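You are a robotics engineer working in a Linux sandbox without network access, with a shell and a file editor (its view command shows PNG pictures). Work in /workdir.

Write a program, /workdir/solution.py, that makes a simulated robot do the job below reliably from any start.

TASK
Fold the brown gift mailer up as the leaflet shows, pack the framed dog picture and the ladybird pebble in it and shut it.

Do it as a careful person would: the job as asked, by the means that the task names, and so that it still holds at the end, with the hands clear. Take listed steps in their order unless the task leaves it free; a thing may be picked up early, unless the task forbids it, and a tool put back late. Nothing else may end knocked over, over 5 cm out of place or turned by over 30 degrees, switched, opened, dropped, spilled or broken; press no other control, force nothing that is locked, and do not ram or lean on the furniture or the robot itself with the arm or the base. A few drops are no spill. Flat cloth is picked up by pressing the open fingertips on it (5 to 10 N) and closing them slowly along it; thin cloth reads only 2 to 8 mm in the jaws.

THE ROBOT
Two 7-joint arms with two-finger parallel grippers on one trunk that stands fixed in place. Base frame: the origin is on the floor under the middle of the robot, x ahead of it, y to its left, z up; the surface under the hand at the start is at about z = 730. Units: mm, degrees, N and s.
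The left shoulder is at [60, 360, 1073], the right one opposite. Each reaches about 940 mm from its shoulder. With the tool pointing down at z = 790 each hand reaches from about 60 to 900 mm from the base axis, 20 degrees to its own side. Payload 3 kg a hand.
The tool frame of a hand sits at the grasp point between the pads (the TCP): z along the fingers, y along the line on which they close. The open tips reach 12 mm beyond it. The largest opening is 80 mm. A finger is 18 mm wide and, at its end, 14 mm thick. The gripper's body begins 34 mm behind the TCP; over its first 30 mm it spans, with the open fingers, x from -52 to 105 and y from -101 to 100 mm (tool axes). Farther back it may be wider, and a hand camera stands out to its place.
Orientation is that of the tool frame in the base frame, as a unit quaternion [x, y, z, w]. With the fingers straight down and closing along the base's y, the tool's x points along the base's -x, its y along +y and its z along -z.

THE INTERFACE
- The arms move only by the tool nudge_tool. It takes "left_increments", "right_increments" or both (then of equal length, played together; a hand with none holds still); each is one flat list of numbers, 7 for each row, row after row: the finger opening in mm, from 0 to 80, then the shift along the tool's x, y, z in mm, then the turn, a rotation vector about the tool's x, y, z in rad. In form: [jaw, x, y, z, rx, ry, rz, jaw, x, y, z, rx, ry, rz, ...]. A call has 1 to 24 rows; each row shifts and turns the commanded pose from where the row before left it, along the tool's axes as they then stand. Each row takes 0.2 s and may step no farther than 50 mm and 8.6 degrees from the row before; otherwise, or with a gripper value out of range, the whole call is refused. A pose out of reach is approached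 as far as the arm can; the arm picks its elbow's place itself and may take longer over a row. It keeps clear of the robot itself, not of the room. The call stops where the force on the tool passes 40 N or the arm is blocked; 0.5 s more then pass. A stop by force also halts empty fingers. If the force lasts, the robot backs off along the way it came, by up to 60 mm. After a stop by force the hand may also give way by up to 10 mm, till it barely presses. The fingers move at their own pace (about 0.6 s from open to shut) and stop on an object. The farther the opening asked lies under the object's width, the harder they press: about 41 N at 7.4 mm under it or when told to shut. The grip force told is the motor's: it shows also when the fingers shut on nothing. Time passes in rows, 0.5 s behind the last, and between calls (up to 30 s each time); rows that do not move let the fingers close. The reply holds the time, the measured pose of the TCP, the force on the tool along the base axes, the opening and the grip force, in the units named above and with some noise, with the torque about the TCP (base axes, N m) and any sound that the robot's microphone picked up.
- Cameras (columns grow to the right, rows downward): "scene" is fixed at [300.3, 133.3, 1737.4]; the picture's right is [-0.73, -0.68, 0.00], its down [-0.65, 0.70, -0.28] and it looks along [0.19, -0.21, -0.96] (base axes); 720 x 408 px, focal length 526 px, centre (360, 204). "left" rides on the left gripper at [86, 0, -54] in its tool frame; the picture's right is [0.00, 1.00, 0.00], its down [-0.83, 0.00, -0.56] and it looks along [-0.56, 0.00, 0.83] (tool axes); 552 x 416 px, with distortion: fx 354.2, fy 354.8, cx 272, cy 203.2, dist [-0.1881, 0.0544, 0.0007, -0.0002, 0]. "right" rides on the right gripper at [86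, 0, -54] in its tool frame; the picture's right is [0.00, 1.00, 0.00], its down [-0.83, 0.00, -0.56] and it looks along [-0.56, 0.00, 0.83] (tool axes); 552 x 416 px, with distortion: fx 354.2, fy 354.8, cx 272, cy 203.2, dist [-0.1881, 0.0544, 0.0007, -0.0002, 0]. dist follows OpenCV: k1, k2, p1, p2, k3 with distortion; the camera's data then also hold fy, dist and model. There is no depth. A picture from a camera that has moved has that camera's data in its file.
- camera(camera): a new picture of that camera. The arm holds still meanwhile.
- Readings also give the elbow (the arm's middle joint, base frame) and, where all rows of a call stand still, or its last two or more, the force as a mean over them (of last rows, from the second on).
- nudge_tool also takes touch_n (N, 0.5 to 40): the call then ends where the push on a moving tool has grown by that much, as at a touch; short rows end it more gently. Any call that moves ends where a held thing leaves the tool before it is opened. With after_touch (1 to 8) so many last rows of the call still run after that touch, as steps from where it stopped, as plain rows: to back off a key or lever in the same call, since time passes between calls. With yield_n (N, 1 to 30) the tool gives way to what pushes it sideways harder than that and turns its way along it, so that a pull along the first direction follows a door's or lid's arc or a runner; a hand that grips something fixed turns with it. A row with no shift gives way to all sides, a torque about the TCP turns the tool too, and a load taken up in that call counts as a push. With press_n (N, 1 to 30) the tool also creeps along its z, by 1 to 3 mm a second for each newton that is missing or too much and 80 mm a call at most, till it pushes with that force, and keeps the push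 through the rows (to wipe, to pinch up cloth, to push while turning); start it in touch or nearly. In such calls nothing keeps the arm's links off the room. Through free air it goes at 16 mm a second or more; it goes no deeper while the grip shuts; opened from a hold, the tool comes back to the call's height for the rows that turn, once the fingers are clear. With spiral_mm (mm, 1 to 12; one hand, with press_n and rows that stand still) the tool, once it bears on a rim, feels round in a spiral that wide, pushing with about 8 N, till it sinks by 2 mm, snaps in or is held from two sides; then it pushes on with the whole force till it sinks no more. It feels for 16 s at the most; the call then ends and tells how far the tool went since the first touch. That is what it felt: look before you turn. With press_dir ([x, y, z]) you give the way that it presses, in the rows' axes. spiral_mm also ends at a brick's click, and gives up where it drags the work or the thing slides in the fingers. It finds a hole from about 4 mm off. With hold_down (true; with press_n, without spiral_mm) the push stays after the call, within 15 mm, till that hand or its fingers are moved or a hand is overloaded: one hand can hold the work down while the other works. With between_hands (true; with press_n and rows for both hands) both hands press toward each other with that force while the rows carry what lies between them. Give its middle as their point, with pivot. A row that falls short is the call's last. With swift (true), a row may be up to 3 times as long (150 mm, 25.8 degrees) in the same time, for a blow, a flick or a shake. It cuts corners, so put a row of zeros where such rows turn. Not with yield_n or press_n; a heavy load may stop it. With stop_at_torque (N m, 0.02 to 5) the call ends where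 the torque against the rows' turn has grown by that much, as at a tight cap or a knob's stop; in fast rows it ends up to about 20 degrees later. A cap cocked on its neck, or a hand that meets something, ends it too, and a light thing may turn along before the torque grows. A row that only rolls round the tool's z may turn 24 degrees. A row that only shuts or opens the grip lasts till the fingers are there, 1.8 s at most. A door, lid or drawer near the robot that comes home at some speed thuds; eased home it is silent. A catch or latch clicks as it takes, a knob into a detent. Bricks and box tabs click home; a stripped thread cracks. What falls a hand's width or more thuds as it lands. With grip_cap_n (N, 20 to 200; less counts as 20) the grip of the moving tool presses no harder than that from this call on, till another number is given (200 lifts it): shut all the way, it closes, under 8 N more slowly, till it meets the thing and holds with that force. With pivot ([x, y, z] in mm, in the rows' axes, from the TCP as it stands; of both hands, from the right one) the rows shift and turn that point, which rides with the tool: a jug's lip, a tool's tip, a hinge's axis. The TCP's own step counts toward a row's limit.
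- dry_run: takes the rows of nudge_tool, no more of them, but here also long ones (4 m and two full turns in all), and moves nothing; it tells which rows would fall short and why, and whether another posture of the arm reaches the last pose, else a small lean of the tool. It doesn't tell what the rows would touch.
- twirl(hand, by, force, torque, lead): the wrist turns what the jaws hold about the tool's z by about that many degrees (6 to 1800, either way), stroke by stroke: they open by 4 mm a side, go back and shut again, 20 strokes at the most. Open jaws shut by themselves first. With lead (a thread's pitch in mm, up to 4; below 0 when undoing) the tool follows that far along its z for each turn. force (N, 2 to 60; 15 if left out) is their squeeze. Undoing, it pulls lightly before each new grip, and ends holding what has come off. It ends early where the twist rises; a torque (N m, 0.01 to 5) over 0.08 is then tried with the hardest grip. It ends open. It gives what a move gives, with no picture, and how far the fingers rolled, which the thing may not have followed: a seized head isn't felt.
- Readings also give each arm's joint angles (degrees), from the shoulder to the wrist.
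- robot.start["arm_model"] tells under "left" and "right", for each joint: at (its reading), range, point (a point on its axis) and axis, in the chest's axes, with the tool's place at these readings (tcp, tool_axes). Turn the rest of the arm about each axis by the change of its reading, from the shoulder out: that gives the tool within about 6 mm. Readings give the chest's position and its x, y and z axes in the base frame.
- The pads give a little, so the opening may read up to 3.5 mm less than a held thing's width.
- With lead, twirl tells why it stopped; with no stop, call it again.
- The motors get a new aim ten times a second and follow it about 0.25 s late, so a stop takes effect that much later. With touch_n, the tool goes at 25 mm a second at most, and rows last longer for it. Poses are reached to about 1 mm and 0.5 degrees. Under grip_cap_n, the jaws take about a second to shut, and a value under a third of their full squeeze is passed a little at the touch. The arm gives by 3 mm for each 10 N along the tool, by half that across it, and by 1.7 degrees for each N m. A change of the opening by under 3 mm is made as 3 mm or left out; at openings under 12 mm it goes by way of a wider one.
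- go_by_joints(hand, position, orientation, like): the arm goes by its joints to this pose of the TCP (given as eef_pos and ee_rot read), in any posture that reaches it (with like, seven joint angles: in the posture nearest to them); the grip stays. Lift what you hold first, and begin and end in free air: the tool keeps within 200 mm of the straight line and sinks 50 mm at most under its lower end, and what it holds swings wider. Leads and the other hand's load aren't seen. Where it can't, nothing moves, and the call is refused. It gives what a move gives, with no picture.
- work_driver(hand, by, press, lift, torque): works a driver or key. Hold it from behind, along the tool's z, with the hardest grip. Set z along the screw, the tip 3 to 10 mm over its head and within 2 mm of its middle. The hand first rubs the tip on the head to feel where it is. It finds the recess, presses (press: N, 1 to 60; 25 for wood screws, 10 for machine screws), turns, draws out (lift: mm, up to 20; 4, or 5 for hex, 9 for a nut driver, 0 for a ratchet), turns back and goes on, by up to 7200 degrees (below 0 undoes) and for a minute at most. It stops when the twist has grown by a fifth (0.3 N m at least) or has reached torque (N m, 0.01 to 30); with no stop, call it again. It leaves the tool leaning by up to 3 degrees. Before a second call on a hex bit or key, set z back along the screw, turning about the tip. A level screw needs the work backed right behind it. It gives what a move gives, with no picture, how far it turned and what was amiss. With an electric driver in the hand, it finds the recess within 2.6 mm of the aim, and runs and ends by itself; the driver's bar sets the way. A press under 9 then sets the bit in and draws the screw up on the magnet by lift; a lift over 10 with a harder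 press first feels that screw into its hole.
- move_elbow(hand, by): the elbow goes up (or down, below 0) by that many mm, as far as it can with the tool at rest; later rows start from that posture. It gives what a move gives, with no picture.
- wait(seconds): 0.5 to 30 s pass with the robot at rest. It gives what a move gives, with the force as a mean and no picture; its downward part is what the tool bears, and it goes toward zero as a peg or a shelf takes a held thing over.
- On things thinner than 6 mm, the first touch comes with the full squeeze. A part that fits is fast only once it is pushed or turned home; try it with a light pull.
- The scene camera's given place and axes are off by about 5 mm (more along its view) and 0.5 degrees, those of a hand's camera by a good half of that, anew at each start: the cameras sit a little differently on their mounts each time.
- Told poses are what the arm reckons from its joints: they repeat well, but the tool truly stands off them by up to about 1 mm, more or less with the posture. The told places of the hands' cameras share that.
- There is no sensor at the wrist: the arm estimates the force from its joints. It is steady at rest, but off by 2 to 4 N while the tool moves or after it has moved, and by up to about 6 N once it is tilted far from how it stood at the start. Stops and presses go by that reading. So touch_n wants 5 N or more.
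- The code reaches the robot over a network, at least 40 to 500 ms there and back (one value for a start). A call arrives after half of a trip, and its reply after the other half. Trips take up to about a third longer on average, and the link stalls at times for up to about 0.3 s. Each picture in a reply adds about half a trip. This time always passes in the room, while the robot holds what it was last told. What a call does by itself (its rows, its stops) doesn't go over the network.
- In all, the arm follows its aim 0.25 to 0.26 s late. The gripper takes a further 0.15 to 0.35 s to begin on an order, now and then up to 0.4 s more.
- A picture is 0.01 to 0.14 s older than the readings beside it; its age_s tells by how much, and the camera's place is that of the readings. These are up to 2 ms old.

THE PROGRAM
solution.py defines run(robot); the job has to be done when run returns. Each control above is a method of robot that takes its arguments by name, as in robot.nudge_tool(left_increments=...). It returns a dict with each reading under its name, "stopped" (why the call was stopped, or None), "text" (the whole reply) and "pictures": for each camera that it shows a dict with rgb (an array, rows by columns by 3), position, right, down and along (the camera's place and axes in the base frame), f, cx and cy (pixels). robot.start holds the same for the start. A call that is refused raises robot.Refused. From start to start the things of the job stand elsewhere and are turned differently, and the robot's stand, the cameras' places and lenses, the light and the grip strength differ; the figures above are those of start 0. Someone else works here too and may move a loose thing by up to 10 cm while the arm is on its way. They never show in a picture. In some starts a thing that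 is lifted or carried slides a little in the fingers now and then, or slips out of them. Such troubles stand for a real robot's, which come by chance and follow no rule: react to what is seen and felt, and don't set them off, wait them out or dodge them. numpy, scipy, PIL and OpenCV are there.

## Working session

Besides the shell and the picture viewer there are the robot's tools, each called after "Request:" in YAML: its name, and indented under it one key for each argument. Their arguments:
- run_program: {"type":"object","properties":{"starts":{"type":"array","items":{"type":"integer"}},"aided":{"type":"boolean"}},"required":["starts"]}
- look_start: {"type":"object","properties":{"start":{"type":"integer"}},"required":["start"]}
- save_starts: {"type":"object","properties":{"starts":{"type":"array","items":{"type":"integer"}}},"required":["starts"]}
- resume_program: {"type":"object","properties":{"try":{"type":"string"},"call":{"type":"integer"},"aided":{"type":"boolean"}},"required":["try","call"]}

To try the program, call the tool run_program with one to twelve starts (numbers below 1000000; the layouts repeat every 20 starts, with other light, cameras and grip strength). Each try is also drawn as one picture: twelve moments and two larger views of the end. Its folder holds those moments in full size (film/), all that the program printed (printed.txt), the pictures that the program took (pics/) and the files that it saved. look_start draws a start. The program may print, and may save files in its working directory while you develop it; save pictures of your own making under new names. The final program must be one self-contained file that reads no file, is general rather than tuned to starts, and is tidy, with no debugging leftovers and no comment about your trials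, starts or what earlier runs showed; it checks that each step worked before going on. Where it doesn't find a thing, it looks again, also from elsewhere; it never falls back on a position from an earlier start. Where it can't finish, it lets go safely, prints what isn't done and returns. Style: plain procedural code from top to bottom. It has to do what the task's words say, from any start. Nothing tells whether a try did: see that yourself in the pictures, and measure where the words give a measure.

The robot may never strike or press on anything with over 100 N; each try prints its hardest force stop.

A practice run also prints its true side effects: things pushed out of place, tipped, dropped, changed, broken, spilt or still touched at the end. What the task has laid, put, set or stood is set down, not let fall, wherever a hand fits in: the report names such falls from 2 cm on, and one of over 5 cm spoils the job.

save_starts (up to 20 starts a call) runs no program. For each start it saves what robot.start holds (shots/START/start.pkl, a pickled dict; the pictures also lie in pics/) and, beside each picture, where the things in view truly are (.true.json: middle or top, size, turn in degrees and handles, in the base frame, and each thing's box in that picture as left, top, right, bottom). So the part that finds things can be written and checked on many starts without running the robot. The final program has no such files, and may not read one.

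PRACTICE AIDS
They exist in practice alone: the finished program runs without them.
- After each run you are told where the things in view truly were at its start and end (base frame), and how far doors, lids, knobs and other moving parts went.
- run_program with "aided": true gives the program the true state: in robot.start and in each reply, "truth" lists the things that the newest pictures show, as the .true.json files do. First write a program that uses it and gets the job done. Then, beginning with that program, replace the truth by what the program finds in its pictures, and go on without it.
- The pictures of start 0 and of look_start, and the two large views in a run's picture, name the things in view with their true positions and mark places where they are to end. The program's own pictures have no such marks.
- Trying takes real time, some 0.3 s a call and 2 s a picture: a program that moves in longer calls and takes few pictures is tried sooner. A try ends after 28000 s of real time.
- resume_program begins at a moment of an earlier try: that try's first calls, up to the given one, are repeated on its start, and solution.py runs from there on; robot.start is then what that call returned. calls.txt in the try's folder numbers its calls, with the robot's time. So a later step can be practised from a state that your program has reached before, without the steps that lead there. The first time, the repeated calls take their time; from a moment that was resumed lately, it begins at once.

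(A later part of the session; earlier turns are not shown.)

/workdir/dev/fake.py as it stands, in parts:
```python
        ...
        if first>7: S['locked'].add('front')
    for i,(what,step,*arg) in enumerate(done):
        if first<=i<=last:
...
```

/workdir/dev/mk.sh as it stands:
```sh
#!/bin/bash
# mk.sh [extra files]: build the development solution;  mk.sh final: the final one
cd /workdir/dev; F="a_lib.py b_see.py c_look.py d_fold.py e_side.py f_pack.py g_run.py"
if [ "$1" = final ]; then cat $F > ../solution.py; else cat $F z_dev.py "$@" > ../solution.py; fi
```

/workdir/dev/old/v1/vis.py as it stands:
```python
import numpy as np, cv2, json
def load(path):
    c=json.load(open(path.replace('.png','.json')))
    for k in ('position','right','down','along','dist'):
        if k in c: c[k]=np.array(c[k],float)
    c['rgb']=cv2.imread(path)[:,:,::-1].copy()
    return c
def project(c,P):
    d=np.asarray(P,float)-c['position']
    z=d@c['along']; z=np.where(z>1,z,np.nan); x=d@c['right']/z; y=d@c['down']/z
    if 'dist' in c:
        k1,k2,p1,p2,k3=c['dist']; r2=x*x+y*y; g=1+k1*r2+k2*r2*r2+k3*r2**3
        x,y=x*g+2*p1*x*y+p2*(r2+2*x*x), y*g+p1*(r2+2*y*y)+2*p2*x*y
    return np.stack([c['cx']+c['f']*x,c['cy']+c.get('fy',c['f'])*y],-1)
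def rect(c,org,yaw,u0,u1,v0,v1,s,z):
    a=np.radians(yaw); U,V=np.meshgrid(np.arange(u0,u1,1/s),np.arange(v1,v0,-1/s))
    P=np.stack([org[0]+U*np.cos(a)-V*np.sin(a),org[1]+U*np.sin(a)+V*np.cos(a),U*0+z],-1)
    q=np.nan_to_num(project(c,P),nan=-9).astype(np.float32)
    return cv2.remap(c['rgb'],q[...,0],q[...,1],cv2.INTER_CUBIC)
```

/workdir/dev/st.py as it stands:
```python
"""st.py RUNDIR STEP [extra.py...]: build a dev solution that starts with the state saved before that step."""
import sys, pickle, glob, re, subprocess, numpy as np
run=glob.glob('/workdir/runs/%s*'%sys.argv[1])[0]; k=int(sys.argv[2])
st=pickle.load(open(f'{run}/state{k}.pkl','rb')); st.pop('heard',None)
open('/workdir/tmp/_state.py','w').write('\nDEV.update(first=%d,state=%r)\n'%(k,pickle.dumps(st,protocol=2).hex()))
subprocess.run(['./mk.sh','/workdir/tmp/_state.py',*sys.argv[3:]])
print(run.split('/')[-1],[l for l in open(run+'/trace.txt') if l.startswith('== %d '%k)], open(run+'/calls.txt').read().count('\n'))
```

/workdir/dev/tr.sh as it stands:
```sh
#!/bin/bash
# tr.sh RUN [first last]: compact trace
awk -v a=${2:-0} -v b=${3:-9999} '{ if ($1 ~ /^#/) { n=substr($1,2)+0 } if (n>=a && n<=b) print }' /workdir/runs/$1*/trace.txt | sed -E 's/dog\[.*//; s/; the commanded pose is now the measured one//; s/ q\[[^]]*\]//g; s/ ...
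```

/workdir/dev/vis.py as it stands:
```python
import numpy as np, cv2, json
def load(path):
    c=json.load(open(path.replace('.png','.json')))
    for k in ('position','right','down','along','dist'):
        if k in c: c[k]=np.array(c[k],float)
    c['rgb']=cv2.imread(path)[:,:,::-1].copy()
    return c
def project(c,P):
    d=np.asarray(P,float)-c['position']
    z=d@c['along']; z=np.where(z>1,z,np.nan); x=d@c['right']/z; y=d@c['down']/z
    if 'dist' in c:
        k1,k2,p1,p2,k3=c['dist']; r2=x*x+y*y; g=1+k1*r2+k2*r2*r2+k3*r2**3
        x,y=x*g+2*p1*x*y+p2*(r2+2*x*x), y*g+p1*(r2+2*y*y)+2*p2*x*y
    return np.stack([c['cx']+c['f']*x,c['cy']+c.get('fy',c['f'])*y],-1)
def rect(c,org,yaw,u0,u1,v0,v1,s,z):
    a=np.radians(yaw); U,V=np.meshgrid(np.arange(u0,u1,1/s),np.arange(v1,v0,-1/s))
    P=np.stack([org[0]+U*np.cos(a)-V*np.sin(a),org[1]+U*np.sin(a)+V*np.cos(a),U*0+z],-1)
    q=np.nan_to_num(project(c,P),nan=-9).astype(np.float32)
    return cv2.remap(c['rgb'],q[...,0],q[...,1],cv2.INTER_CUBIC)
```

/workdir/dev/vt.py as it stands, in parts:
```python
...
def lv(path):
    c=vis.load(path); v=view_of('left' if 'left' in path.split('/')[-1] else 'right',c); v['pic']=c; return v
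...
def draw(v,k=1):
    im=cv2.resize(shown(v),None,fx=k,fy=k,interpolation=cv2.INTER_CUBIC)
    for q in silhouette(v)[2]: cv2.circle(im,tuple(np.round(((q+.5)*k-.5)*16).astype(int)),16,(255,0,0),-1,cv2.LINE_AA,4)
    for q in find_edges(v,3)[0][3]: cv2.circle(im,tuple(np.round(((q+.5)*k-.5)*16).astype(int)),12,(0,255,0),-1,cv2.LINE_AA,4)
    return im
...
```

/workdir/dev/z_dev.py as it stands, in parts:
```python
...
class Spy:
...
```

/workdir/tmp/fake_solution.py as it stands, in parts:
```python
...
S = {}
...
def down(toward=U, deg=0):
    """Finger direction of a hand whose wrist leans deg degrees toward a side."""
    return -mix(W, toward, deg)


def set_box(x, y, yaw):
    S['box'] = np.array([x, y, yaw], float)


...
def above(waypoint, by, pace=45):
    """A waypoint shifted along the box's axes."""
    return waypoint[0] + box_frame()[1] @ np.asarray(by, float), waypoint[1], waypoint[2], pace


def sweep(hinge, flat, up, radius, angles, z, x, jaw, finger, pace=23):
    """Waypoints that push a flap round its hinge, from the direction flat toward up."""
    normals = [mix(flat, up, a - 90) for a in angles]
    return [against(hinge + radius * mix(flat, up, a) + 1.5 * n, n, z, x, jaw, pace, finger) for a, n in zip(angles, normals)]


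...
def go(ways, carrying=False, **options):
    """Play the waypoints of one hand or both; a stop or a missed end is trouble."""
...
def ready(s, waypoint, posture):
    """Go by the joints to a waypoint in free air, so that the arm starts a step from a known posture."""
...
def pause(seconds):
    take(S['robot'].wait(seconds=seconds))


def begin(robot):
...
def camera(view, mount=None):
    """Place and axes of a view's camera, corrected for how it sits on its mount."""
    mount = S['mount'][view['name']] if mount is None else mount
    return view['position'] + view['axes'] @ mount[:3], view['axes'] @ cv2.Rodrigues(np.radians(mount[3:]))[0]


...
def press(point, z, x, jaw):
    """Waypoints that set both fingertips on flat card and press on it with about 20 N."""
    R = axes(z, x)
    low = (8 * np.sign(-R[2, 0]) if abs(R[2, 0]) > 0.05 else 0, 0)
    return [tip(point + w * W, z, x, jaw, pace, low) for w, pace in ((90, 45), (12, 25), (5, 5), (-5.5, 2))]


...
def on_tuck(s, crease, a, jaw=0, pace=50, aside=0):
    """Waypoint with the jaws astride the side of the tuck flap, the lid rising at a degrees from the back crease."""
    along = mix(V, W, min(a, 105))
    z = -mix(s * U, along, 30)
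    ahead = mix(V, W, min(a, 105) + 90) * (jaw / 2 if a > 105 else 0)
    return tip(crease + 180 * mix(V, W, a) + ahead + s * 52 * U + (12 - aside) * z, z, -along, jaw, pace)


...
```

```bash
cd /workdir/dev; cat > xrun.py <<'EOF'
def run(robot):
    begin(robot); S['robot']=spy=Spy(robot); S.update(pickle.loads(bytes.fromhex(DEV['state'])))
    try: exp()
    except Trouble as e: print('TROUBLE',e,[f'{f.name}:{f.lineno}' for f in traceback.extract_tb(e.__traceback__)][1:-1])
EOF
cat > x1.py <<'EOF'
DEV.update(fmt='%s=%.1f')
def behind_lid(s, a, radius, pace=20):
    return sweep(s * 35 * U + 51.5 * V + 1.5 * W, V, W, radius, [a], down(V, np.interp(a, [100, 135], [0, 15])), -V, 0, U, pace)[0]
def exp(s=-1):
    set_box(437,0.3,-89.8); S['aim'][-1]=S['aim'][-1][:2]+(0,)
    back=51.5*V+1.5*W
    hold = press((-s * 180, 0, 0), -W, -s * U, 60)
    go({-s: hold[3:]})
    go({s: [on_tuck(s, back, a, 0 if a <= 105 else 30) for a in range(45, 121, 5)]})
    S['robot'].camera(camera='scene')
    go({s: [on_tuck(s, back, a, 30) for a in range(115, 69, -5)] + [on_tuck(s, back, 70, 80)]})
    go({s: [on_tuck(s, back, 70, 80, 20, 130)]})
    S['robot'].camera(camera='scene')
    first=behind_lid(s,58,180)
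    ready(s, above(first,(s*140,20,60)),'side')
    go({s:[above(first,(0,20,60))[:2]+(0,45),above(first,(0,15,10),25)]})
    go({s:[behind_lid(s,a,180) for a in range(58,126,6)]})
    for a,r in ((130,165),(138,130),(144,100),(148,68),(152,68),(155,68)):
        go({s:[behind_lid(s,a,r,10)]})
        if r in (165,68): S['robot'].camera(camera='scene')
    pause(8)
    go({s:[above(behind_lid(s,148,68),(0,20,20),10),above(behind_lid(s,148,68),(0,130,60),20),above(behind_lid(s,148,68),(0,200,150),30)]})
    S['robot'].camera(camera='scene')
    pause(5)
EOF
python3 st.py 049 4 x1.py xrun.py
```

```text
049_start13 ['== 4 fold the back wall from call 45\n'] 194
```

```bash
cd /workdir/dev; python3 - <<'EOF'
s=open('fake.py').read()
s=s.replace("    for i,(what,step,*arg) in enumerate(done):","    if os.environ.get('X'):\n        G['DEV']={}; exec(compile(open(os.environ['X']).read(),'solution.py','exec'),G); G['exp'](); done=[]\n    for i,(what,step,*arg) in enumerate(done):")
open('fake.py','w').write(s)
EOF
X=x1.py V=2 Q="31 53 -25 90 84 96 -89 23 25 2 149 -5 6 -60" python3 fake.py 13 2>&1 | cut -c1-200
```

```text
call 1 ['exp:8'] {} [23, 27, 1, 148, -6, 5, -60]
call 2 ['exp:9'] {} [58, 4, -26, 155, 119, 50, -175]
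call 3 ['exp:11'] {} [46, 27, -30, 122, 87, 74, -120]
call 4 ['exp:12'] {} [39, 21, -38, 122, 74, 83, -117]
call 5 joints left [ 13  13   5 119  -2  47  19] swing 136 dev 59 gap [267. 258.] low 147 (999,)
call 6 ['exp:16'] {} [22, 26, 8, 108, -5, 46, 33]
call 7 ['exp:17'] {} [26, 7, 15, 139, 7, 43, 36]
call 8 ['exp:19'] {} [26, 10, 15, 138, 9, 42, 34]
call 9 ['exp:19'] {} [26, 18, 14, 135, 8, 39, 33]
call 10 ['exp:19'] {} [26, 23, 13, 132, 7, 37, 33]
call 11 ['exp:19'] {} [25, 28, 12, 128, 6, 36, 32]
call 12 ['exp:19'] {} [26, 29, 12, 128, 6, 36, 32]
call 13 ['exp:19'] {} [26, 29, 12, 129, 6, 35, 32]
call 14 ['exp:22'] {} [21, 37, 8, 85, 2, 72, 27]
start 13 calls 14 rows 90
```

```bash
cd /workdir/dev; python3 - <<'EOF'
s=open('x1.py').read()
a=s.index("    go({s:[above(behind_lid(s,148,68)"); b=s.index("    S['robot'].camera(camera='scene')\n    pause(5)")
s=s[:a]+"    go({s:[behind_lid(s,a,r,15) for a,r in ((148,68),(144,100),(138,130),(130,165),*[(a,180) for a in range(120,79,-8)])]+[above(behind_lid(s,80,180),(0,20,60))]})\n"+s[b:]
open('x1.py','w').write(s)
EOF
python3 st.py 049 4 x1.py xrun.py
```

```text
049_start13 ['== 4 fold the back wall from call 45\n'] 194
```

Request:
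resume_program:
  try: "049_start13"
  call: 72
  aided: true

```text
start 13: the program ran to its end; ended at 160 s after 1 calls; force stops 1, the hardest at 44 N; side effects: gift box flap is still touched; gift box right inner is still touched; picture: runs/051_start13/film.png
truly, at the start (base frame, mm): brown gift mailer middle [452.0, -41.0, 731.0], turned -94.0 degrees; framed dog picture middle [523.0, -290.0, 738.0], turned -141.0 degrees; brown gift mailer inside top [456.0, -41.0, 733.0], turned -94.0 degrees; ladybird pebble middle [536.0, 242.0, 740.0], turned -96.0 degrees; brown gift mailer right inner wall middle [438.0, -218.0, 731.0], turned to -0.0 degrees (shut 90.0, open 0.0); brown gift mailer left lid wing middle [619.0, 40.0, 731.0], turned to 0.0 degrees (shut 90.0, open 0.0); brown gift mailer right wall top middle [441.0, -187.0, 731.0], turned to -0.0 degrees (shut 90.0, open 0.0); brown gift mailer left back ear middle [539.0, 55.0, 731.0], turned to 0.0 degrees (shut 90.0, open 0.0); brown gift mailer right outer wall middle [443.0, -154.0, 731.0], turned to -0.0 degrees (shut 90.0, open 0.0); brown gift mailer right back ear middle [523.0, -149.0, 731.0], turned to 0.0 degrees (shut 90.0, open 0.0); brown gift mailer left inner wall middle [465.0, 136.0, 731.0], turned to -0.0 degrees (shut 90.0, open 0.0); brown gift mailer left wall top middle [463.0, 104.0, 731.0], turned to -0.0 degrees (shut 90.0, open 0.0); brown gift mailer left outer wall middle [460.0, 72.0, 731.0], turned to -0.0 degrees (shut 90.0, open 0.0); brown gift mailer right lid wing middle [605.0, -146.0, 731.0], turned to 0.0 degrees (shut 90.0, open 0.0); brown gift mailer right front ear middle [365.0, -137.0, 731.0], turned to -0.0 degrees (shut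 90.0, open 0.0); mailer leaflet middle [871.0, 3.0, 863.0], turned -89.0 degrees
truly, at the end (base frame, mm): brown gift mailer middle [436.0, 0.0, 734.0], turned -90.0 degrees; framed dog picture middle [469.0, -394.0, 738.0], turned 180.0 degrees; brown gift mailer inside top [440.0, 0.0, 735.0], turned -90.0 degrees; ladybird pebble middle [478.0, 396.0, 740.0], turned -1.0 degrees; brown gift mailer right inner wall middle [437.0, -178.0, 731.0], turned to 1.2 degrees (shut 90.0, open 0.0); brown gift mailer right wall top middle [437.0, -146.0, 732.0], turned to 1.0 degrees (shut 90.0, open 0.0); brown gift mailer tuck flap middle [632.0, 0.0, 848.0], turned to 0.8 degrees (shut 90.0, open 0.0); brown gift mailer right outer wall middle [436.0, -113.0, 733.0], turned to -2.1 degrees (shut 90.0, open 0.0); brown gift mailer left lid wing middle [574.0, 94.0, 801.0], turned to 0.1 degrees (shut 90.0, open 0.0); brown gift mailer lid middle [574.0, 0.0, 800.0], turned to 2.5 degrees (shut 90.0, open 0.0); brown gift mailer right front ear middle [377.0, -103.0, 761.0], turned to 0.0 degrees (shut 90.0, open 0.0); brown gift mailer right back ear middle [510.0, -102.0, 751.0], turned to 0.1 degrees (shut 90.0, open 0.0); brown gift mailer back wall middle [512.0, 0.0, 752.0], turned to 36.5 degrees (shut 90.0, open 0.0); brown gift mailer left back ear middle [510.0, 103.0, 751.0], turned to 0.1 degrees (shut 90.0, open 0.0); brown gift mailer right lid wing middle [574.0, -93.0, 801.0], turned to 0.0 degrees (shut 90.0, open 0.0); brown gift mailer front wall middle [376.0, 0.0, 762.0], turned to 73.5 degrees (shut 90.0, open 0.0)
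truly, parts that move: brown gift mailer right inner wall turns from 90 (shut) to 0 (open) degrees: -0 at the start, -0 to 1.2 on the way, 1.2 at the end; brown gift mailer left lid wing turns from 90 (shut) to 0 (open) degrees: 0 at the start, 0 to 0.1 on the way, 0.1 at the end; brown gift mailer right wall top turns from 90 (shut) to 0 (open) degrees: -0 at the start, -0 to 1 on the way, 1 at the end; brown gift mailer left back ear turns from 90 (shut) to 0 (open) degrees: 0 at the start, 0 to 0.1 on the way, 0.1 at the end; brown gift mailer right outer wall turns from 90 (shut) to 0 (open) degrees: -0 at the start, -2.2 to 0.6 on the way, -2.1 at the end; brown gift mailer right back ear turns from 90 (shut) to 0 (open) degrees: 0 at the start, 0 to 0.1 on the way, 0.1 at the end; brown gift mailer left inner wall turns from 90 (shut) to 0 (open) degrees: -0 at the start, -0 to -0 on the way, -0 at the end; brown gift mailer left wall top turns from 90 (shut) to 0 (open) degrees: -0 at the start, -0 to -0 on the way, -0 at the end
TROUBLE stopped in row 5 (right hand): the force on the tool passed its limit at 44 N (the readings are from after the stop); the commanded pose is now the measured one ['exp:1201']
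```

```bash
/workdir/dev/tr.sh 051
```

```text
#1 t160 exp:1201  |r tip[179.7 2.3 3.4] F[-1 1 2] o60.1 g0 STOP row 5 (right hand): the force on the tool passed its limit at 44 N (the readings are from after the stop); the commanded pose is  || T[436.   0. 734.] y-90.0 t0 back=36.5 front=73.5 
```

```bash
cd /workdir/dev; sed -i '/go({-s: hold\[3:\]})/d' x1.py; python3 st.py 049 4 x1.py xrun.py
```

```text
049_start13 ['== 4 fold the back wall from call 45\n'] 194
```

Request:
resume_program:
  try: "049_start13"
  call: 72
  aided: true

```text
start 13: the program ran to its end; ended at 207 s after 23 calls; force stops 0; side effects: gift box right inner is still touched; picture: runs/052_start13/film.png
truly, at the start (base frame, mm): brown gift mailer middle [452.0, -41.0, 731.0], turned -94.0 degrees; framed dog picture middle [523.0, -290.0, 738.0], turned -141.0 degrees; brown gift mailer inside top [456.0, -41.0, 733.0], turned -94.0 degrees; ladybird pebble middle [536.0, 242.0, 740.0], turned -96.0 degrees; brown gift mailer right inner wall middle [438.0, -218.0, 731.0], turned to -0.0 degrees (shut 90.0, open 0.0); brown gift mailer left lid wing middle [619.0, 40.0, 731.0], turned to 0.0 degrees (shut 90.0, open 0.0); brown gift mailer right wall top middle [441.0, -187.0, 731.0], turned to -0.0 degrees (shut 90.0, open 0.0); brown gift mailer left back ear middle [539.0, 55.0, 731.0], turned to 0.0 degrees (shut 90.0, open 0.0); brown gift mailer right outer wall middle [443.0, -154.0, 731.0], turned to -0.0 degrees (shut 90.0, open 0.0); brown gift mailer right back ear middle [523.0, -149.0, 731.0], turned to 0.0 degrees (shut 90.0, open 0.0); brown gift mailer left inner wall middle [465.0, 136.0, 731.0], turned to -0.0 degrees (shut 90.0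, open 0.0); brown gift mailer left wall top middle [463.0, 104.0, 731.0], turned to -0.0 degrees (shut 90.0, open 0.0); brown gift mailer left outer wall middle [460.0, 72.0, 731.0], turned to -0.0 degrees (shut 90.0, open 0.0); brown gift mailer right lid wing middle [605.0, -146.0, 731.0], turned to 0.0 degrees (shut 90.0, open 0.0); brown gift mailer right front ear middle [365.0, -137.0, 731.0], turned to -0.0 degrees (shut 90.0, open 0.0); mailer leaflet middle [871.0, 3.0, 863.0], turned -89.0 degrees
truly, at the end (base frame, mm): brown gift mailer middle [434.0, 0.0, 732.0], turned -89.0 degrees; framed dog picture middle [469.0, -394.0, 738.0], turned 180.0 degrees; brown gift mailer inside top [438.0, 0.0, 733.0], turned -89.0 degrees; ladybird pebble middle [478.0, 396.0, 740.0], turned -1.0 degrees; brown gift mailer right inner wall middle [438.0, -178.0, 731.0], turned to 0.6 degrees (shut 90.0, open 0.0); brown gift mailer right wall top middle [437.0, -146.0, 731.0], turned to -0.5 degrees (shut 90.0, open 0.0); brown gift mailer right outer wall middle [436.0, -113.0, 732.0], turned to -0.0 degrees (shut 90.0, open 0.0); brown gift mailer right front ear middle [377.0, -103.0, 758.0], turned to 0.0 degrees (shut 90.0, open 0.0); brown gift mailer right back ear middle [506.0, -101.0, 753.0], turned to 0.1 degrees (shut 90.0, open 0.0); brown gift mailer tuck flap middle [604.0, 3.0, 873.0], turned to 1.1 degrees (shut 90.0, open 0.0); brown gift mailer right lid wing middle [558.0, -91.0, 815.0], turned to 0.0 degrees (shut 90.0, open 0.0); brown gift mailer lid middle [556.0, 3.0, 815.0], turned to 0.7 degrees (shut 90.0, open 0.0); brown gift mailer left lid wing middle [555.0, 96.0, 815.0], turned to 0.1 degrees (shut 90.0, open 0.0); brown gift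 mailer front wall middle [375.0, -1.0, 759.0], turned to 73.4 degrees (shut 90.0, open 0.0); brown gift mailer back wall middle [505.0, 2.0, 754.0], turned to 49.4 degrees (shut 90.0, open 0.0); brown gift mailer left outer wall middle [432.0, 113.0, 732.0], turned to 0.2 degrees (shut 90.0, open 0.0)
truly, parts that move: brown gift mailer right inner wall turns from 90 (shut) to 0 (open) degrees: -0 at the start, -0 to 0.9 on the way, 0.6 at the end; brown gift mailer left lid wing turns from 90 (shut) to 0 (open) degrees: 0 at the start, 0 to 0.1 on the way, 0.1 at the end; brown gift mailer right wall top turns from 90 (shut) to 0 (open) degrees: -0 at the start, -0.5 to 0.4 on the way, -0.5 at the end; brown gift mailer left back ear turns from 90 (shut) to 0 (open) degrees: 0 at the start, 0 to 0.1 on the way, 0.1 at the end; brown gift mailer right outer wall turns from 90 (shut) to 0 (open) degrees: -0 at the start, -1.2 to -0 on the way, -0 at the end; brown gift mailer right back ear turns from 90 (shut) to 0 (open) degrees: 0 at the start, 0 to 0.1 on the way, 0.1 at the end; brown gift mailer left inner wall turns from 90 (shut) to 0 (open) degrees: -0 at the start, -0 to -0 on the way, -0 at the end; brown gift mailer left wall top turns from 90 (shut) to 0 (open) degrees: -0 at the start, -0 to -0 on the way, -0 at the end
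```

```bash
/workdir/dev/tr.sh 052
```

```text
#1 t162 exp:1201  |l tip[-41.4 -51.4 148.6] F[2 4 3] o29.8 g1  || T[436.   0. 732.] y-90.0 t0 back=117.0 front=73.5 lid=6.7 
#2 cam scene exp:1202 T[436.   0. 732.] y-90.0 t0 back=117.0 front=73.5 lid=6.7 
#3 t166 exp:1203  |l tip[-42.3 111. 165.3] F[2 1 1] o80.0 g0  || T[436.   0. 732.] y-90.0 t0 back=57.5 front=73.5 
#4 t168 exp:1204  |l tip[-154. 132.9 227.1] F[1 2 3] o80.0 g0  || T[436.   0. 732.] y-90.0 t0 back=54.4 front=73.5 
#5 cam scene exp:1205 T[436.   0. 732.] y-90.0 t0 back=54.4 front=73.5 
#6 t172 go_by exp:1207>ready:197  |l tip[-182.1 176.3 213.4] F[1 1 1] o80.0 g0  || T[436.   0. 732.] y-90.0 t0 back=54.4 front=73.5 
#7 t174 exp:1208  |l tip[-43. 175. 170.7] F[-3 9 12] o0.0 g24  || T[434.   0. 731.] y-89.0 t0 back=51.3 front=73.5 
#8 t177 exp:1209  |l tip[-41.9 -40.8 150.8] F[2 0 2] o0.0 g23  || T[434.   0. 732.] y-89.0 t0 back=49.4 front=73.5 
#9 t179 exp:1211  |l tip[-41.8 -46.5 128.3] F[ 1 -1 0] o0.0 g23  || T[434.   0. 732.] y-89.0 t0 back=49.4 front=73.5 
#10 cam scene exp:1212 T[434.   0. 732.] y-89.0 t0 back=49.4 front=73.5 
#11 t180 exp:1211  |l tip[-41.9 -37.6 88.8] F[2 1 0] o0.0 g24  || T[434.   0. 732.] y-89.0 t0 back=49.4 front=73.5 
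#12 t182 exp:1211  |l tip[-41. -21.5 60. ] F[1 1 0] o0.0 g23  || T[434.   0. 732.] y-89.0 t0 back=49.4 front=73.5 
#13 t184 exp:1211  |l tip[-41.4 2. 36.8] F[0 2 0] o0.0 g23  || T[434.   0. 732.] y-89.0 t0 back=49.4 front=73.5 
#14 cam scene exp:1212 T[434.   0. 732.] y-89.0 t0 back=49.4 front=73.5 
#15 t185 exp:1211  |l tip[-41.3 -1.9 33.6] F[0 1 0] o0.0 g24  || T[434.   0. 732.] y-89.0 t0 back=49.4 front=73.5 
#16 cam scene exp:1212 T[434.   0. 732.] y-89.0 t0 back=49.4 front=73.5 
#17 t186 exp:1211  |l tip[-41.3 -4.9 30.6] F[1 1 0] o0.0 g24  || T[434.   0. 732.] y-89.0 t0 back=49.4 front=73.5 
#18 cam scene exp:1212 T[434.   0. 732.] y-89.0 t0 back=49.4 front=73.5 
#19 t195 wait exp:1213>pause:206   || T[434.   0. 732.] y-89.0 t0 back=49.4 front=73.5 
#20 t200 exp:1214  |l tip[-42.1 102.3 208.5] F[1 0 0] o0.0 g23  || T[434.   0. 732.] y-89.0 t0 back=49.4 front=73.4 
#21 t201 exp:1214  |l tip[-42.2 112.2 239.1] F[2 0 0] o0.0 g24  || T[434.   0. 732.] y-89.0 t0 back=49.4 front=73.4 
#22 cam scene exp:1215 T[434.   0. 732.] y-89.0 t0 back=49.4 front=73.4 
#23 t207 wait exp:1216>pause:206   || T[434.   0. 732.] y-89.0 t0 back=49.4 front=73.4 
```

```bash
cd /workdir/dev; python3 - <<'EOF'
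s=open('x1.py').read()
s=s.replace("range(45, 121, 5)]})\n","range(45, 141, 5)]})\n    pause(5)\n").replace("range(115, 69, -5)] + [on_tuck(s, back, 70, 80)]","range(135, 74, -5)] + [on_tuck(s, back, 75, 80)]").replace("back, 70, 80, 20, 130","back, 75, 80, 20, 130")
s=s.replace("behind_lid(s,58,180)","behind_lid(s,62,180)").replace("range(58,126,6)","range(62,126,6)").replace("pause(8)","pause(6)")
open('x1.py','w').write(s)
EOF
python3 st.py 049 4 x1.py xrun.py
```

```text
049_start13 ['== 4 fold the back wall from call 45\n'] 194
```

Request:
resume_program:
  try: "049_start13"
  call: 72
  aided: true

```text
start 13: the program ran to its end; ended at 213 s after 24 calls; force stops 0; side effects: gift box right inner is still touched; picture: runs/053_start13/film.png
truly, at the start (base frame, mm): brown gift mailer middle [452.0, -41.0, 731.0], turned -94.0 degrees; framed dog picture middle [523.0, -290.0, 738.0], turned -141.0 degrees; brown gift mailer inside top [456.0, -41.0, 733.0], turned -94.0 degrees; ladybird pebble middle [536.0, 242.0, 740.0], turned -96.0 degrees; brown gift mailer right inner wall middle [438.0, -218.0, 731.0], turned to -0.0 degrees (shut 90.0, open 0.0); brown gift mailer left lid wing middle [619.0, 40.0, 731.0], turned to 0.0 degrees (shut 90.0, open 0.0); brown gift mailer right wall top middle [441.0, -187.0, 731.0], turned to -0.0 degrees (shut 90.0, open 0.0); brown gift mailer left back ear middle [539.0, 55.0, 731.0], turned to 0.0 degrees (shut 90.0, open 0.0); brown gift mailer right outer wall middle [443.0, -154.0, 731.0], turned to -0.0 degrees (shut 90.0, open 0.0); brown gift mailer right back ear middle [523.0, -149.0, 731.0], turned to 0.0 degrees (shut 90.0, open 0.0); brown gift mailer left inner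 wall middle [465.0, 136.0, 731.0], turned to -0.0 degrees (shut 90.0, open 0.0); brown gift mailer left wall top middle [463.0, 104.0, 731.0], turned to -0.0 degrees (shut 90.0, open 0.0); brown gift mailer left outer wall middle [460.0, 72.0, 731.0], turned to -0.0 degrees (shut 90.0, open 0.0); brown gift mailer right lid wing middle [605.0, -146.0, 731.0], turned to 0.0 degrees (shut 90.0, open 0.0); brown gift mailer right front ear middle [365.0, -137.0, 731.0], turned to -0.0 degrees (shut 90.0, open 0.0); mailer leaflet middle [871.0, 3.0, 863.0], turned -89.0 degrees
truly, at the end (base frame, mm): brown gift mailer middle [436.0, 0.0, 732.0], turned -89.0 degrees; framed dog picture middle [469.0, -394.0, 738.0], turned 180.0 degrees; brown gift mailer inside top [440.0, 0.0, 733.0], turned -89.0 degrees; ladybird pebble middle [478.0, 396.0, 740.0], turned -1.0 degrees; brown gift mailer right inner wall middle [438.0, -177.0, 731.0], turned to 0.5 degrees (shut 90.0, open 0.0); brown gift mailer right wall top middle [438.0, -145.0, 731.0], turned to -0.5 degrees (shut 90.0, open 0.0); brown gift mailer right outer wall middle [437.0, -113.0, 732.0], turned to -0.0 degrees (shut 90.0, open 0.0); brown gift mailer right back ear middle [496.0, -100.0, 760.0], turned to -17.7 degrees (shut 90.0, open 0.0); brown gift mailer right front ear middle [375.0, -103.0, 758.0], turned to 0.0 degrees (shut 90.0, open 0.0); brown gift mailer tuck flap middle [480.0, 1.0, 916.0], turned to 0.6 degrees (shut 90.0, open 0.0); brown gift mailer right lid wing middle [486.0, -93.0, 841.0], turned to 0.0 degrees (shut 90.0, open 0.0); brown gift mailer lid middle [485.0, 1.0, 840.0], turned to 3.7 degrees (shut 90.0, open 0.0); brown gift mailer left lid wing middle [484.0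, 94.0, 841.0], turned to 0.1 degrees (shut 90.0, open 0.0); brown gift mailer back wall middle [488.0, 1.0, 761.0], turned to 89.8 degrees (shut 90.0, open 0.0); brown gift mailer front wall middle [374.0, 0.0, 759.0], turned to 68.1 degrees (shut 90.0, open 0.0); brown gift mailer left front ear middle [373.0, 102.0, 758.0], turned to 0.0 degrees (shut 90.0, open 0.0)
truly, parts that move: brown gift mailer right inner wall turns from 90 (shut) to 0 (open) degrees: -0 at the start, -0 to 0.9 on the way, 0.5 at the end; brown gift mailer left lid wing turns from 90 (shut) to 0 (open) degrees: 0 at the start, 0 to 0.1 on the way, 0.1 at the end; brown gift mailer right wall top turns from 90 (shut) to 0 (open) degrees: -0 at the start, -0.5 to 0.4 on the way, -0.5 at the end; brown gift mailer left back ear turns from 90 (shut) to 0 (open) degrees: 0 at the start, -38 to 0.1 on the way, -17.7 at the end; brown gift mailer right outer wall turns from 90 (shut) to 0 (open) degrees: -0 at the start, -1.2 to -0 on the way, -0 at the end; brown gift mailer right back ear turns from 90 (shut) to 0 (open) degrees: 0 at the start, -38 to 0.1 on the way, -17.7 at the end; brown gift mailer left inner wall turns from 90 (shut) to 0 (open) degrees: -0 at the start, -0 to -0 on the way, -0 at the end; brown gift mailer left wall top turns from 90 (shut) to 0 (open) degrees: -0 at the start, -0 to -0 on the way, -0 at the end
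```

```bash
/workdir/dev/tr.sh 053
```

```text
#1 t163 exp:1201  |l tip[-41.2 -98.9 108.6] F[1 4 2] o29.8 g1  || T[436.   0. 731.] y-90.0 t0 back=135.4 front=73.5 lid=11.1 
#2 t168 wait exp:1202>pause:206   || T[436.   0. 731.] y-90.0 t0 back=135.8 front=73.5 lid=10.5 
#3 cam scene exp:1203 T[436.   0. 731.] y-90.0 t0 front=73.5 lid=10.5 
#4 t173 exp:1204  |l tip[-42.3 96.6 169.8] F[2 2 2] o80.0 g0  || T[436.   0. 732.] y-90.0 t0 back=76.8 front=73.5 
#5 t175 exp:1205  |l tip[-155.1 113.5 233.1] F[2 1 3] o80.0 g0  || T[436.   0. 732.] y-90.0 t0 back=76.8 front=73.5 
#6 cam scene exp:1206 T[437.   0. 732.] y-90.0 t0 back=76.8 front=73.5 
#7 t180 go_by exp:1208>ready:197  |l tip[-182. 164.9 219.8] F[1 1 0] o80.0 g0  || T[437.   0. 732.] y-90.0 t0 back=76.8 front=73.5 
#8 t182 exp:1209  |l tip[-42.1 160.2 170.1] F[1 2 1] o0.0 g23  || T[437.   0. 732.] y-90.0 t0 back=76.8 front=73.5 
#9 t185 exp:1210  |l tip[-41.7 -34.9 154.4] F[1 1 0] o0.0 g24  || T[437.   0. 732.] y-90.0 t0 back=119.7 front=73.5 lid=3.4 
#10 t186 exp:1212  |l tip[-41.9 -45.8 128.5] F[0 0 1] o0.0 g23  || T[437.   0. 732.] y-90.0 t0 back=127.1 front=73.5 lid=4.5 
#11 cam scene exp:1213 T[437.   0. 732.] y-90.0 t0 back=127.1 front=73.5 lid=4.5 
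#12 t188 exp:1212  |l tip[-41.6 -36.2 88.6] F[2 1 2] o0.0 g23  || T[437.   0. 731.] y-90.0 t0 back=135.1 front=73.5 lid=5.0 
#13 t189 exp:1212  |l tip[-41. -19.9 61.4] F[ 1 -1 6] o0.0 g24  || T[437.   0. 731.] y-90.0 t0 back=138.3 front=73.5 Lbackear=-4.0 lid=11.6 Rbackear=-4.0 
#14 t191 exp:1212  |l tip[-40.2 2.2 42. ] F[ 0 -2 11] o0.0 g23  || T[437.   0. 731.] y-90.0 t0 back=142.3 front=73.5 Lbackear=-10.7 lid=15.2 Rbackear=-10.7 
#15 cam scene exp:1213 T[438.   0. 731.] y-90.0 t0 back=143.2 front=73.5 Lbackear=-12.8 lid=13.1 Rbackear=-12.8 
#16 t192 exp:1212  |l tip[-40.5 1.7 38.2] F[ 1 2 12] o0.0 g23  || T[438.   0. 731.] y-90.0 t0 back=145.5 front=73.5 Lbackear=-18.1 lid=14.0 Rbackear=-18.1 
#17 cam scene exp:1213 T[438.   0. 731.] y-90.0 t0 back=145.8 front=73.5 Lbackear=-19.1 lid=14.0 Rbackear=-19.1 
#18 t193 exp:1212  |l tip[-40.4 0.4 36.3] F[ 1 5 13] o0.0 g23  || T[438.   0. 731.] y-90.0 t0 back=147.7 front=69.6 Lbackear=-24.0 lid=12.7 Rbackear=-24.0 
#19 cam scene exp:1213 T[437.   0. 731.] y-90.0 t0 back=147.9 front=69.4 Lbackear=-24.9 lid=12.5 Rbackear=-24.9 
#20 t200 wait exp:1214>pause:206   || T[437.   0. 731.] y-90.0 t0 back=150.8 front=68.1 Lbackear=-38.0 lid=8.0 Rbackear=-38.0 
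#21 t206 exp:1215  |l tip[-42.3 102.9 208.4] F[2 0 0] o0.0 g24  || T[436.   0. 732.] y-89.0 t0 back=89.8 front=68.1 Lbackear=-17.7 lid=3.7 Rbackear=-17.7 
#22 t207 exp:1215  |l tip[-42.1 113.1 238.1] F[2 1 0] o0.0 g23  || T[436.   0. 732.] y-89.0 t0 back=89.8 front=68.1 Lbackear=-17.7 lid=3.7 Rbackear=-17.7 
#23 cam scene exp:1216 T[436.   0. 732.] y-89.0 t0 back=89.8 front=68.1 Lbackear=-17.7 lid=3.7 Rbackear=-17.7 
#24 t212 wait exp:1217>pause:206   || T[436.   0. 732.] y-89.0 t0 back=89.8 front=68.1 Lbackear=-17.7 lid=3.7 Rbackear=-17.7 
```

```bash
cd /workdir/dev; cat vt.py; ls ../runs/049_start13/pics | head -8; ls ../runs/049_start13/pics | wc -l
```

```text
"""Offline vision helpers: exec the library and load logged pictures."""
import sys,glob,pickle,json,time,numpy as np,cv2
import vis
from model import layouts
exec(open('/workdir/dev/a_lib.py').read()+open('/workdir/dev/b_see.py').read())
np.set_printoptions(precision=1, suppress=True, linewidth=170)
def reset():
    S.update(folds=dict.fromkeys(PANELS,0.0),things={},mount={n:np.zeros(6) for n in HAND.values()}); set_box(470,0,-90)
def lv(path):
    c=vis.load(path); v=view_of('left' if 'left' in path.split('/')[-1] else 'right',c); v['pic']=c; return v
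def shown(v):
    p=v['pic']; K=np.array([[p['f'],0,p['cx']],[0,p['fy'],p['cy']],[0,0,1]])
    g=cv2.initUndistortRectifyMap(K,p['dist'],None,v['lens'],(660,480),cv2.CV_32FC1)
    return np.ascontiguousarray(cv2.remap(p['rgb'],*g,cv2.INTER_LINEAR)[:,:,::-1])
def draw(v,k=1):
    im=cv2.resize(shown(v),None,fx=k,fy=k,interpolation=cv2.INTER_CUBIC)
    for q in silhouette(v)[2]: cv2.circle(im,tuple(np.round(((q+.5)*k-.5)*16).astype(int)),16,(255,0,0),-1,cv2.LINE_AA,4)
    for q in find_edges(v,3)[0][3]: cv2.circle(im,tuple(np.round(((q+.5)*k-.5)*16).astype(int)),12,(0,255,0),-1,cv2.LINE_AA,4)
    return im
CEN={'':(0,0),'front wall':(0,-81),'back wall':(0,81),'lid':(0,161),'tuck flap':(0,236)}
def flat_truth(things):
    """sub-mm pose of the flat blank from the rounded part centres"""
    T={t['name'][18:]:t for t in things if t['name'].startswith('brown') and 'centre' in t}
    if '' not in T: return None
    ref=dict(CEN)
    for s,n in HAND.items():
        for k,(u,v) in {'outer wall':(113,0),'wall top':(146,0),'inner wall':(177.6,0),'front ear':(102.4,-79.7),'back ear':(102.4,79.7),'lid wing':(93.3,160.2)}.items(): ref[n+' '+k]=(s*u,v)
    ks=[k for k in ref if k in T and abs(T[k]['centre'][2]-731)<1.5]
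    A=np.array([ref[k] for k in ks],float); B=np.array([T[k]['centre'][:2] for k in ks],float)
    f=lambda b:(b[:2]+A@turn(W,b[2])[:2,:2].T-B).ravel()
    r=least_squares(f,[*T['']['centre'][:2],T['']['yaw']]); return r.x,np.abs(r.fun).max()
000_left.json
000_left.png
000_right.json
000_right.png
000_scene.json
000_scene.png
002_right.json
002_right.png
82
```

```bash
cd /workdir/dev; cat >> vt.py <<'EOF'
FULL={'front':'front wall','back':'back wall','lid':'lid','tuck':'tuck flap',**{h+' '+a:h+' '+b for h in ('left','right') for a,b in (('front ear','front ear'),('back ear','back ear'),('outer','outer wall'),('top','wall top'),('inner','inner wall'),('wing','lid wing'))}}
def logged(run):
    """the log's entries with their picture files"""
    d=glob.glob('/workdir/runs/%s*'%run)[0]; L=pickle.load(open(d+'/log.pkl','rb'))
    files=sorted(f for f in glob.glob(d+'/pics/*.png') if not f.split('/')[-1].startswith('000_'))
    assert len(files)==len(L),(len(files),len(L))
    for e,f in zip(L,files): e['file']=f
    return {e['n']:e for e in L}
def restore(e):
    import copy
    S.update({k:copy.deepcopy(e[k]) for k in ('box','folds','locked','mount','things')})
def true_folds(*es):
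    T={t['name'][18:]:t for e in es for t in e['truth']}
    return {k:T[v]['now'] for k,v in FULL.items() if v in T and 'now' in T[v]}
def cardmap(v): return cv2.cvtColor(((v['card']+1)*127).astype(np.uint8),cv2.COLOR_GRAY2BGR)
EOF
python3 - <<'EOF'
import os; os.chdir('/workdir/dev')
exec(open('vt.py').read())
L=logged('049'); e=L[161]; restore(e); v=lv(e['file']); S['folds'].update(true_folds(e)); set_box(436.9,-.5,-89.6)
a=draw(v); b=cardmap(v)
e2=L[167]; v2=lv(e2['file']); S['folds']['front']=75
cv2.imwrite('/workdir/tmp/a.png',np.vstack([np.hstack([a,b]),np.hstack([draw(v2),cardmap(v2)])]))
EOF
```

```text
(no output)
```

View /workdir/tmp/a.png

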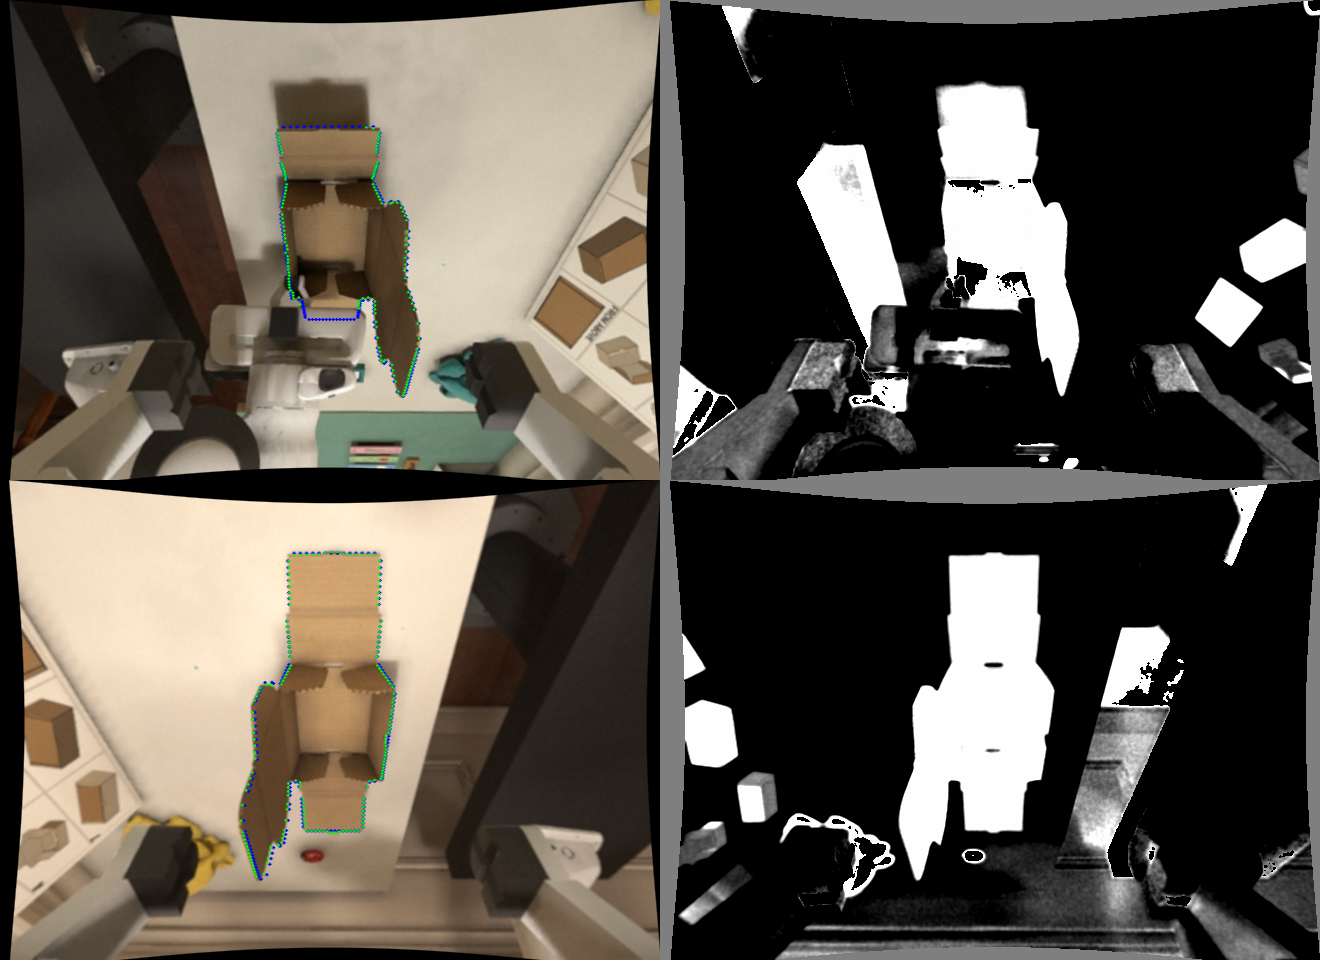

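```bash
cd /workdir/dev; cat model.py | sed -n 1,46p
```

```text
"""Offline mailer panels (mailer frame)."""
import numpy as np, cv2, json
from kin import *
def _rot(a,d): return Rot.from_rotvec(np.array(a,float)*np.radians(d)).as_matrix()
def rectp(u0,u1,v0,v1): return [(u0,v0),(u1,v0),(u1,v1),(u0,v1)]
PAN={'base':(None,None,None,rectp(-83,83,-51.5,51.5)),
 'front':('base',(0,-51.5),(-1,0,0),rectp(-81,81,-110.5,-51.5)),
 'back':('base',(0,51.5),(1,0,0),rectp(-81,81,51.5,110.5)),
 'lid':('back',(0,110.5),(1,0,0),rectp(-72,72,110.5,210)),
 'tuck':('lid',(0,210),(1,0,0),[(-67,210),(67,210),(67,248),(55,261),(-55,261),(-67,248)])}
for s,n in ((1,'R'),(-1,'L')):
    m=lambda P:[(s*u,v) for u,v in P]; ax=(0,-s,0)
    PAN['fear'+n]=('front',(s*80,0),ax,m([(80,-54),(128,-54),(128,-92),(103,-107),(80,-108)]))
    PAN['bear'+n]=('back',(s*80,0),ax,m([(80,54),(128,54),(128,92),(103,107),(80,108)]))
    PAN['outer'+n]=('base',(s*83,0),ax,m(rectp(83,142,-52.5,52.5)))
    PAN['top'+n]=('outer'+n,(s*142,0),ax,m(rectp(142,149,-50,50)))
    PAN['inner'+n]=('top'+n,(s*149,0),ax,m([(149,-49),(206.5,-46),(206.5,46),(149,49)]))
    PAN['wing'+n]=('lid',(s*72,0),ax,m([(72,112),(100,125),(115,140),(122,155),(122,186),(72,203)]))
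def _pts(poly):
    P=np.array(poly,float); out=[seg(a,b,int(np.linalg.norm(a-b)/4)+2) for a,b in zip(P,np.roll(P,-1,0))]
    g=np.stack(np.meshgrid(np.arange(P[:,0].min(),P[:,0].max(),7),np.arange(P[:,1].min(),P[:,1].max(),7)),-1).reshape(-1,2)
    out.append(np.array([q for q in g if cv2.pointPolygonTest(P.astype(np.float32),tuple(q),False)>0]).reshape(-1,2))
    Q=np.vstack(out); return np.c_[Q,np.full(len(Q),1.5)]
PTS={k:_pts(v[3]) for k,v in PAN.items()}
def place(name,ang,P=None):
    P=PTS[name] if P is None else P
    while PAN[name][0]:
        par,o,ax,_=PAN[name]; o=np.array([*o,1.5]); P=(P-o)@_rot(ax,ang.get(name,0)).T+o; name=par
    return P
def clear(p,R,jaw,ang,skip=()):
    """(distance, panel, hand part), sorted; pose in the mailer frame"""
    out=[]
    for k in PAN:
        D=hand_dist(place(k,ang),p,R,jaw).min(0)-1.5
        for j,d in enumerate(D):
            if (k,NAMES[j]) not in skip and k not in skip: out.append((round(float(d),1),k,NAMES[j]))
    P=hand_points(p,R,jaw); out.append((round(float(P[:,2].min()),1),'table',''))
    return sorted(out)
def layouts():
    L=[]
    for s in range(20):
        seen={}
        for c in ('scene','left','right'):
            for t in json.load(open(f'/workdir/shots/{s}/pics/000_{c}.true.json'))['things']: seen[t['name']]=t
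        L.append(seen)
    return L
```

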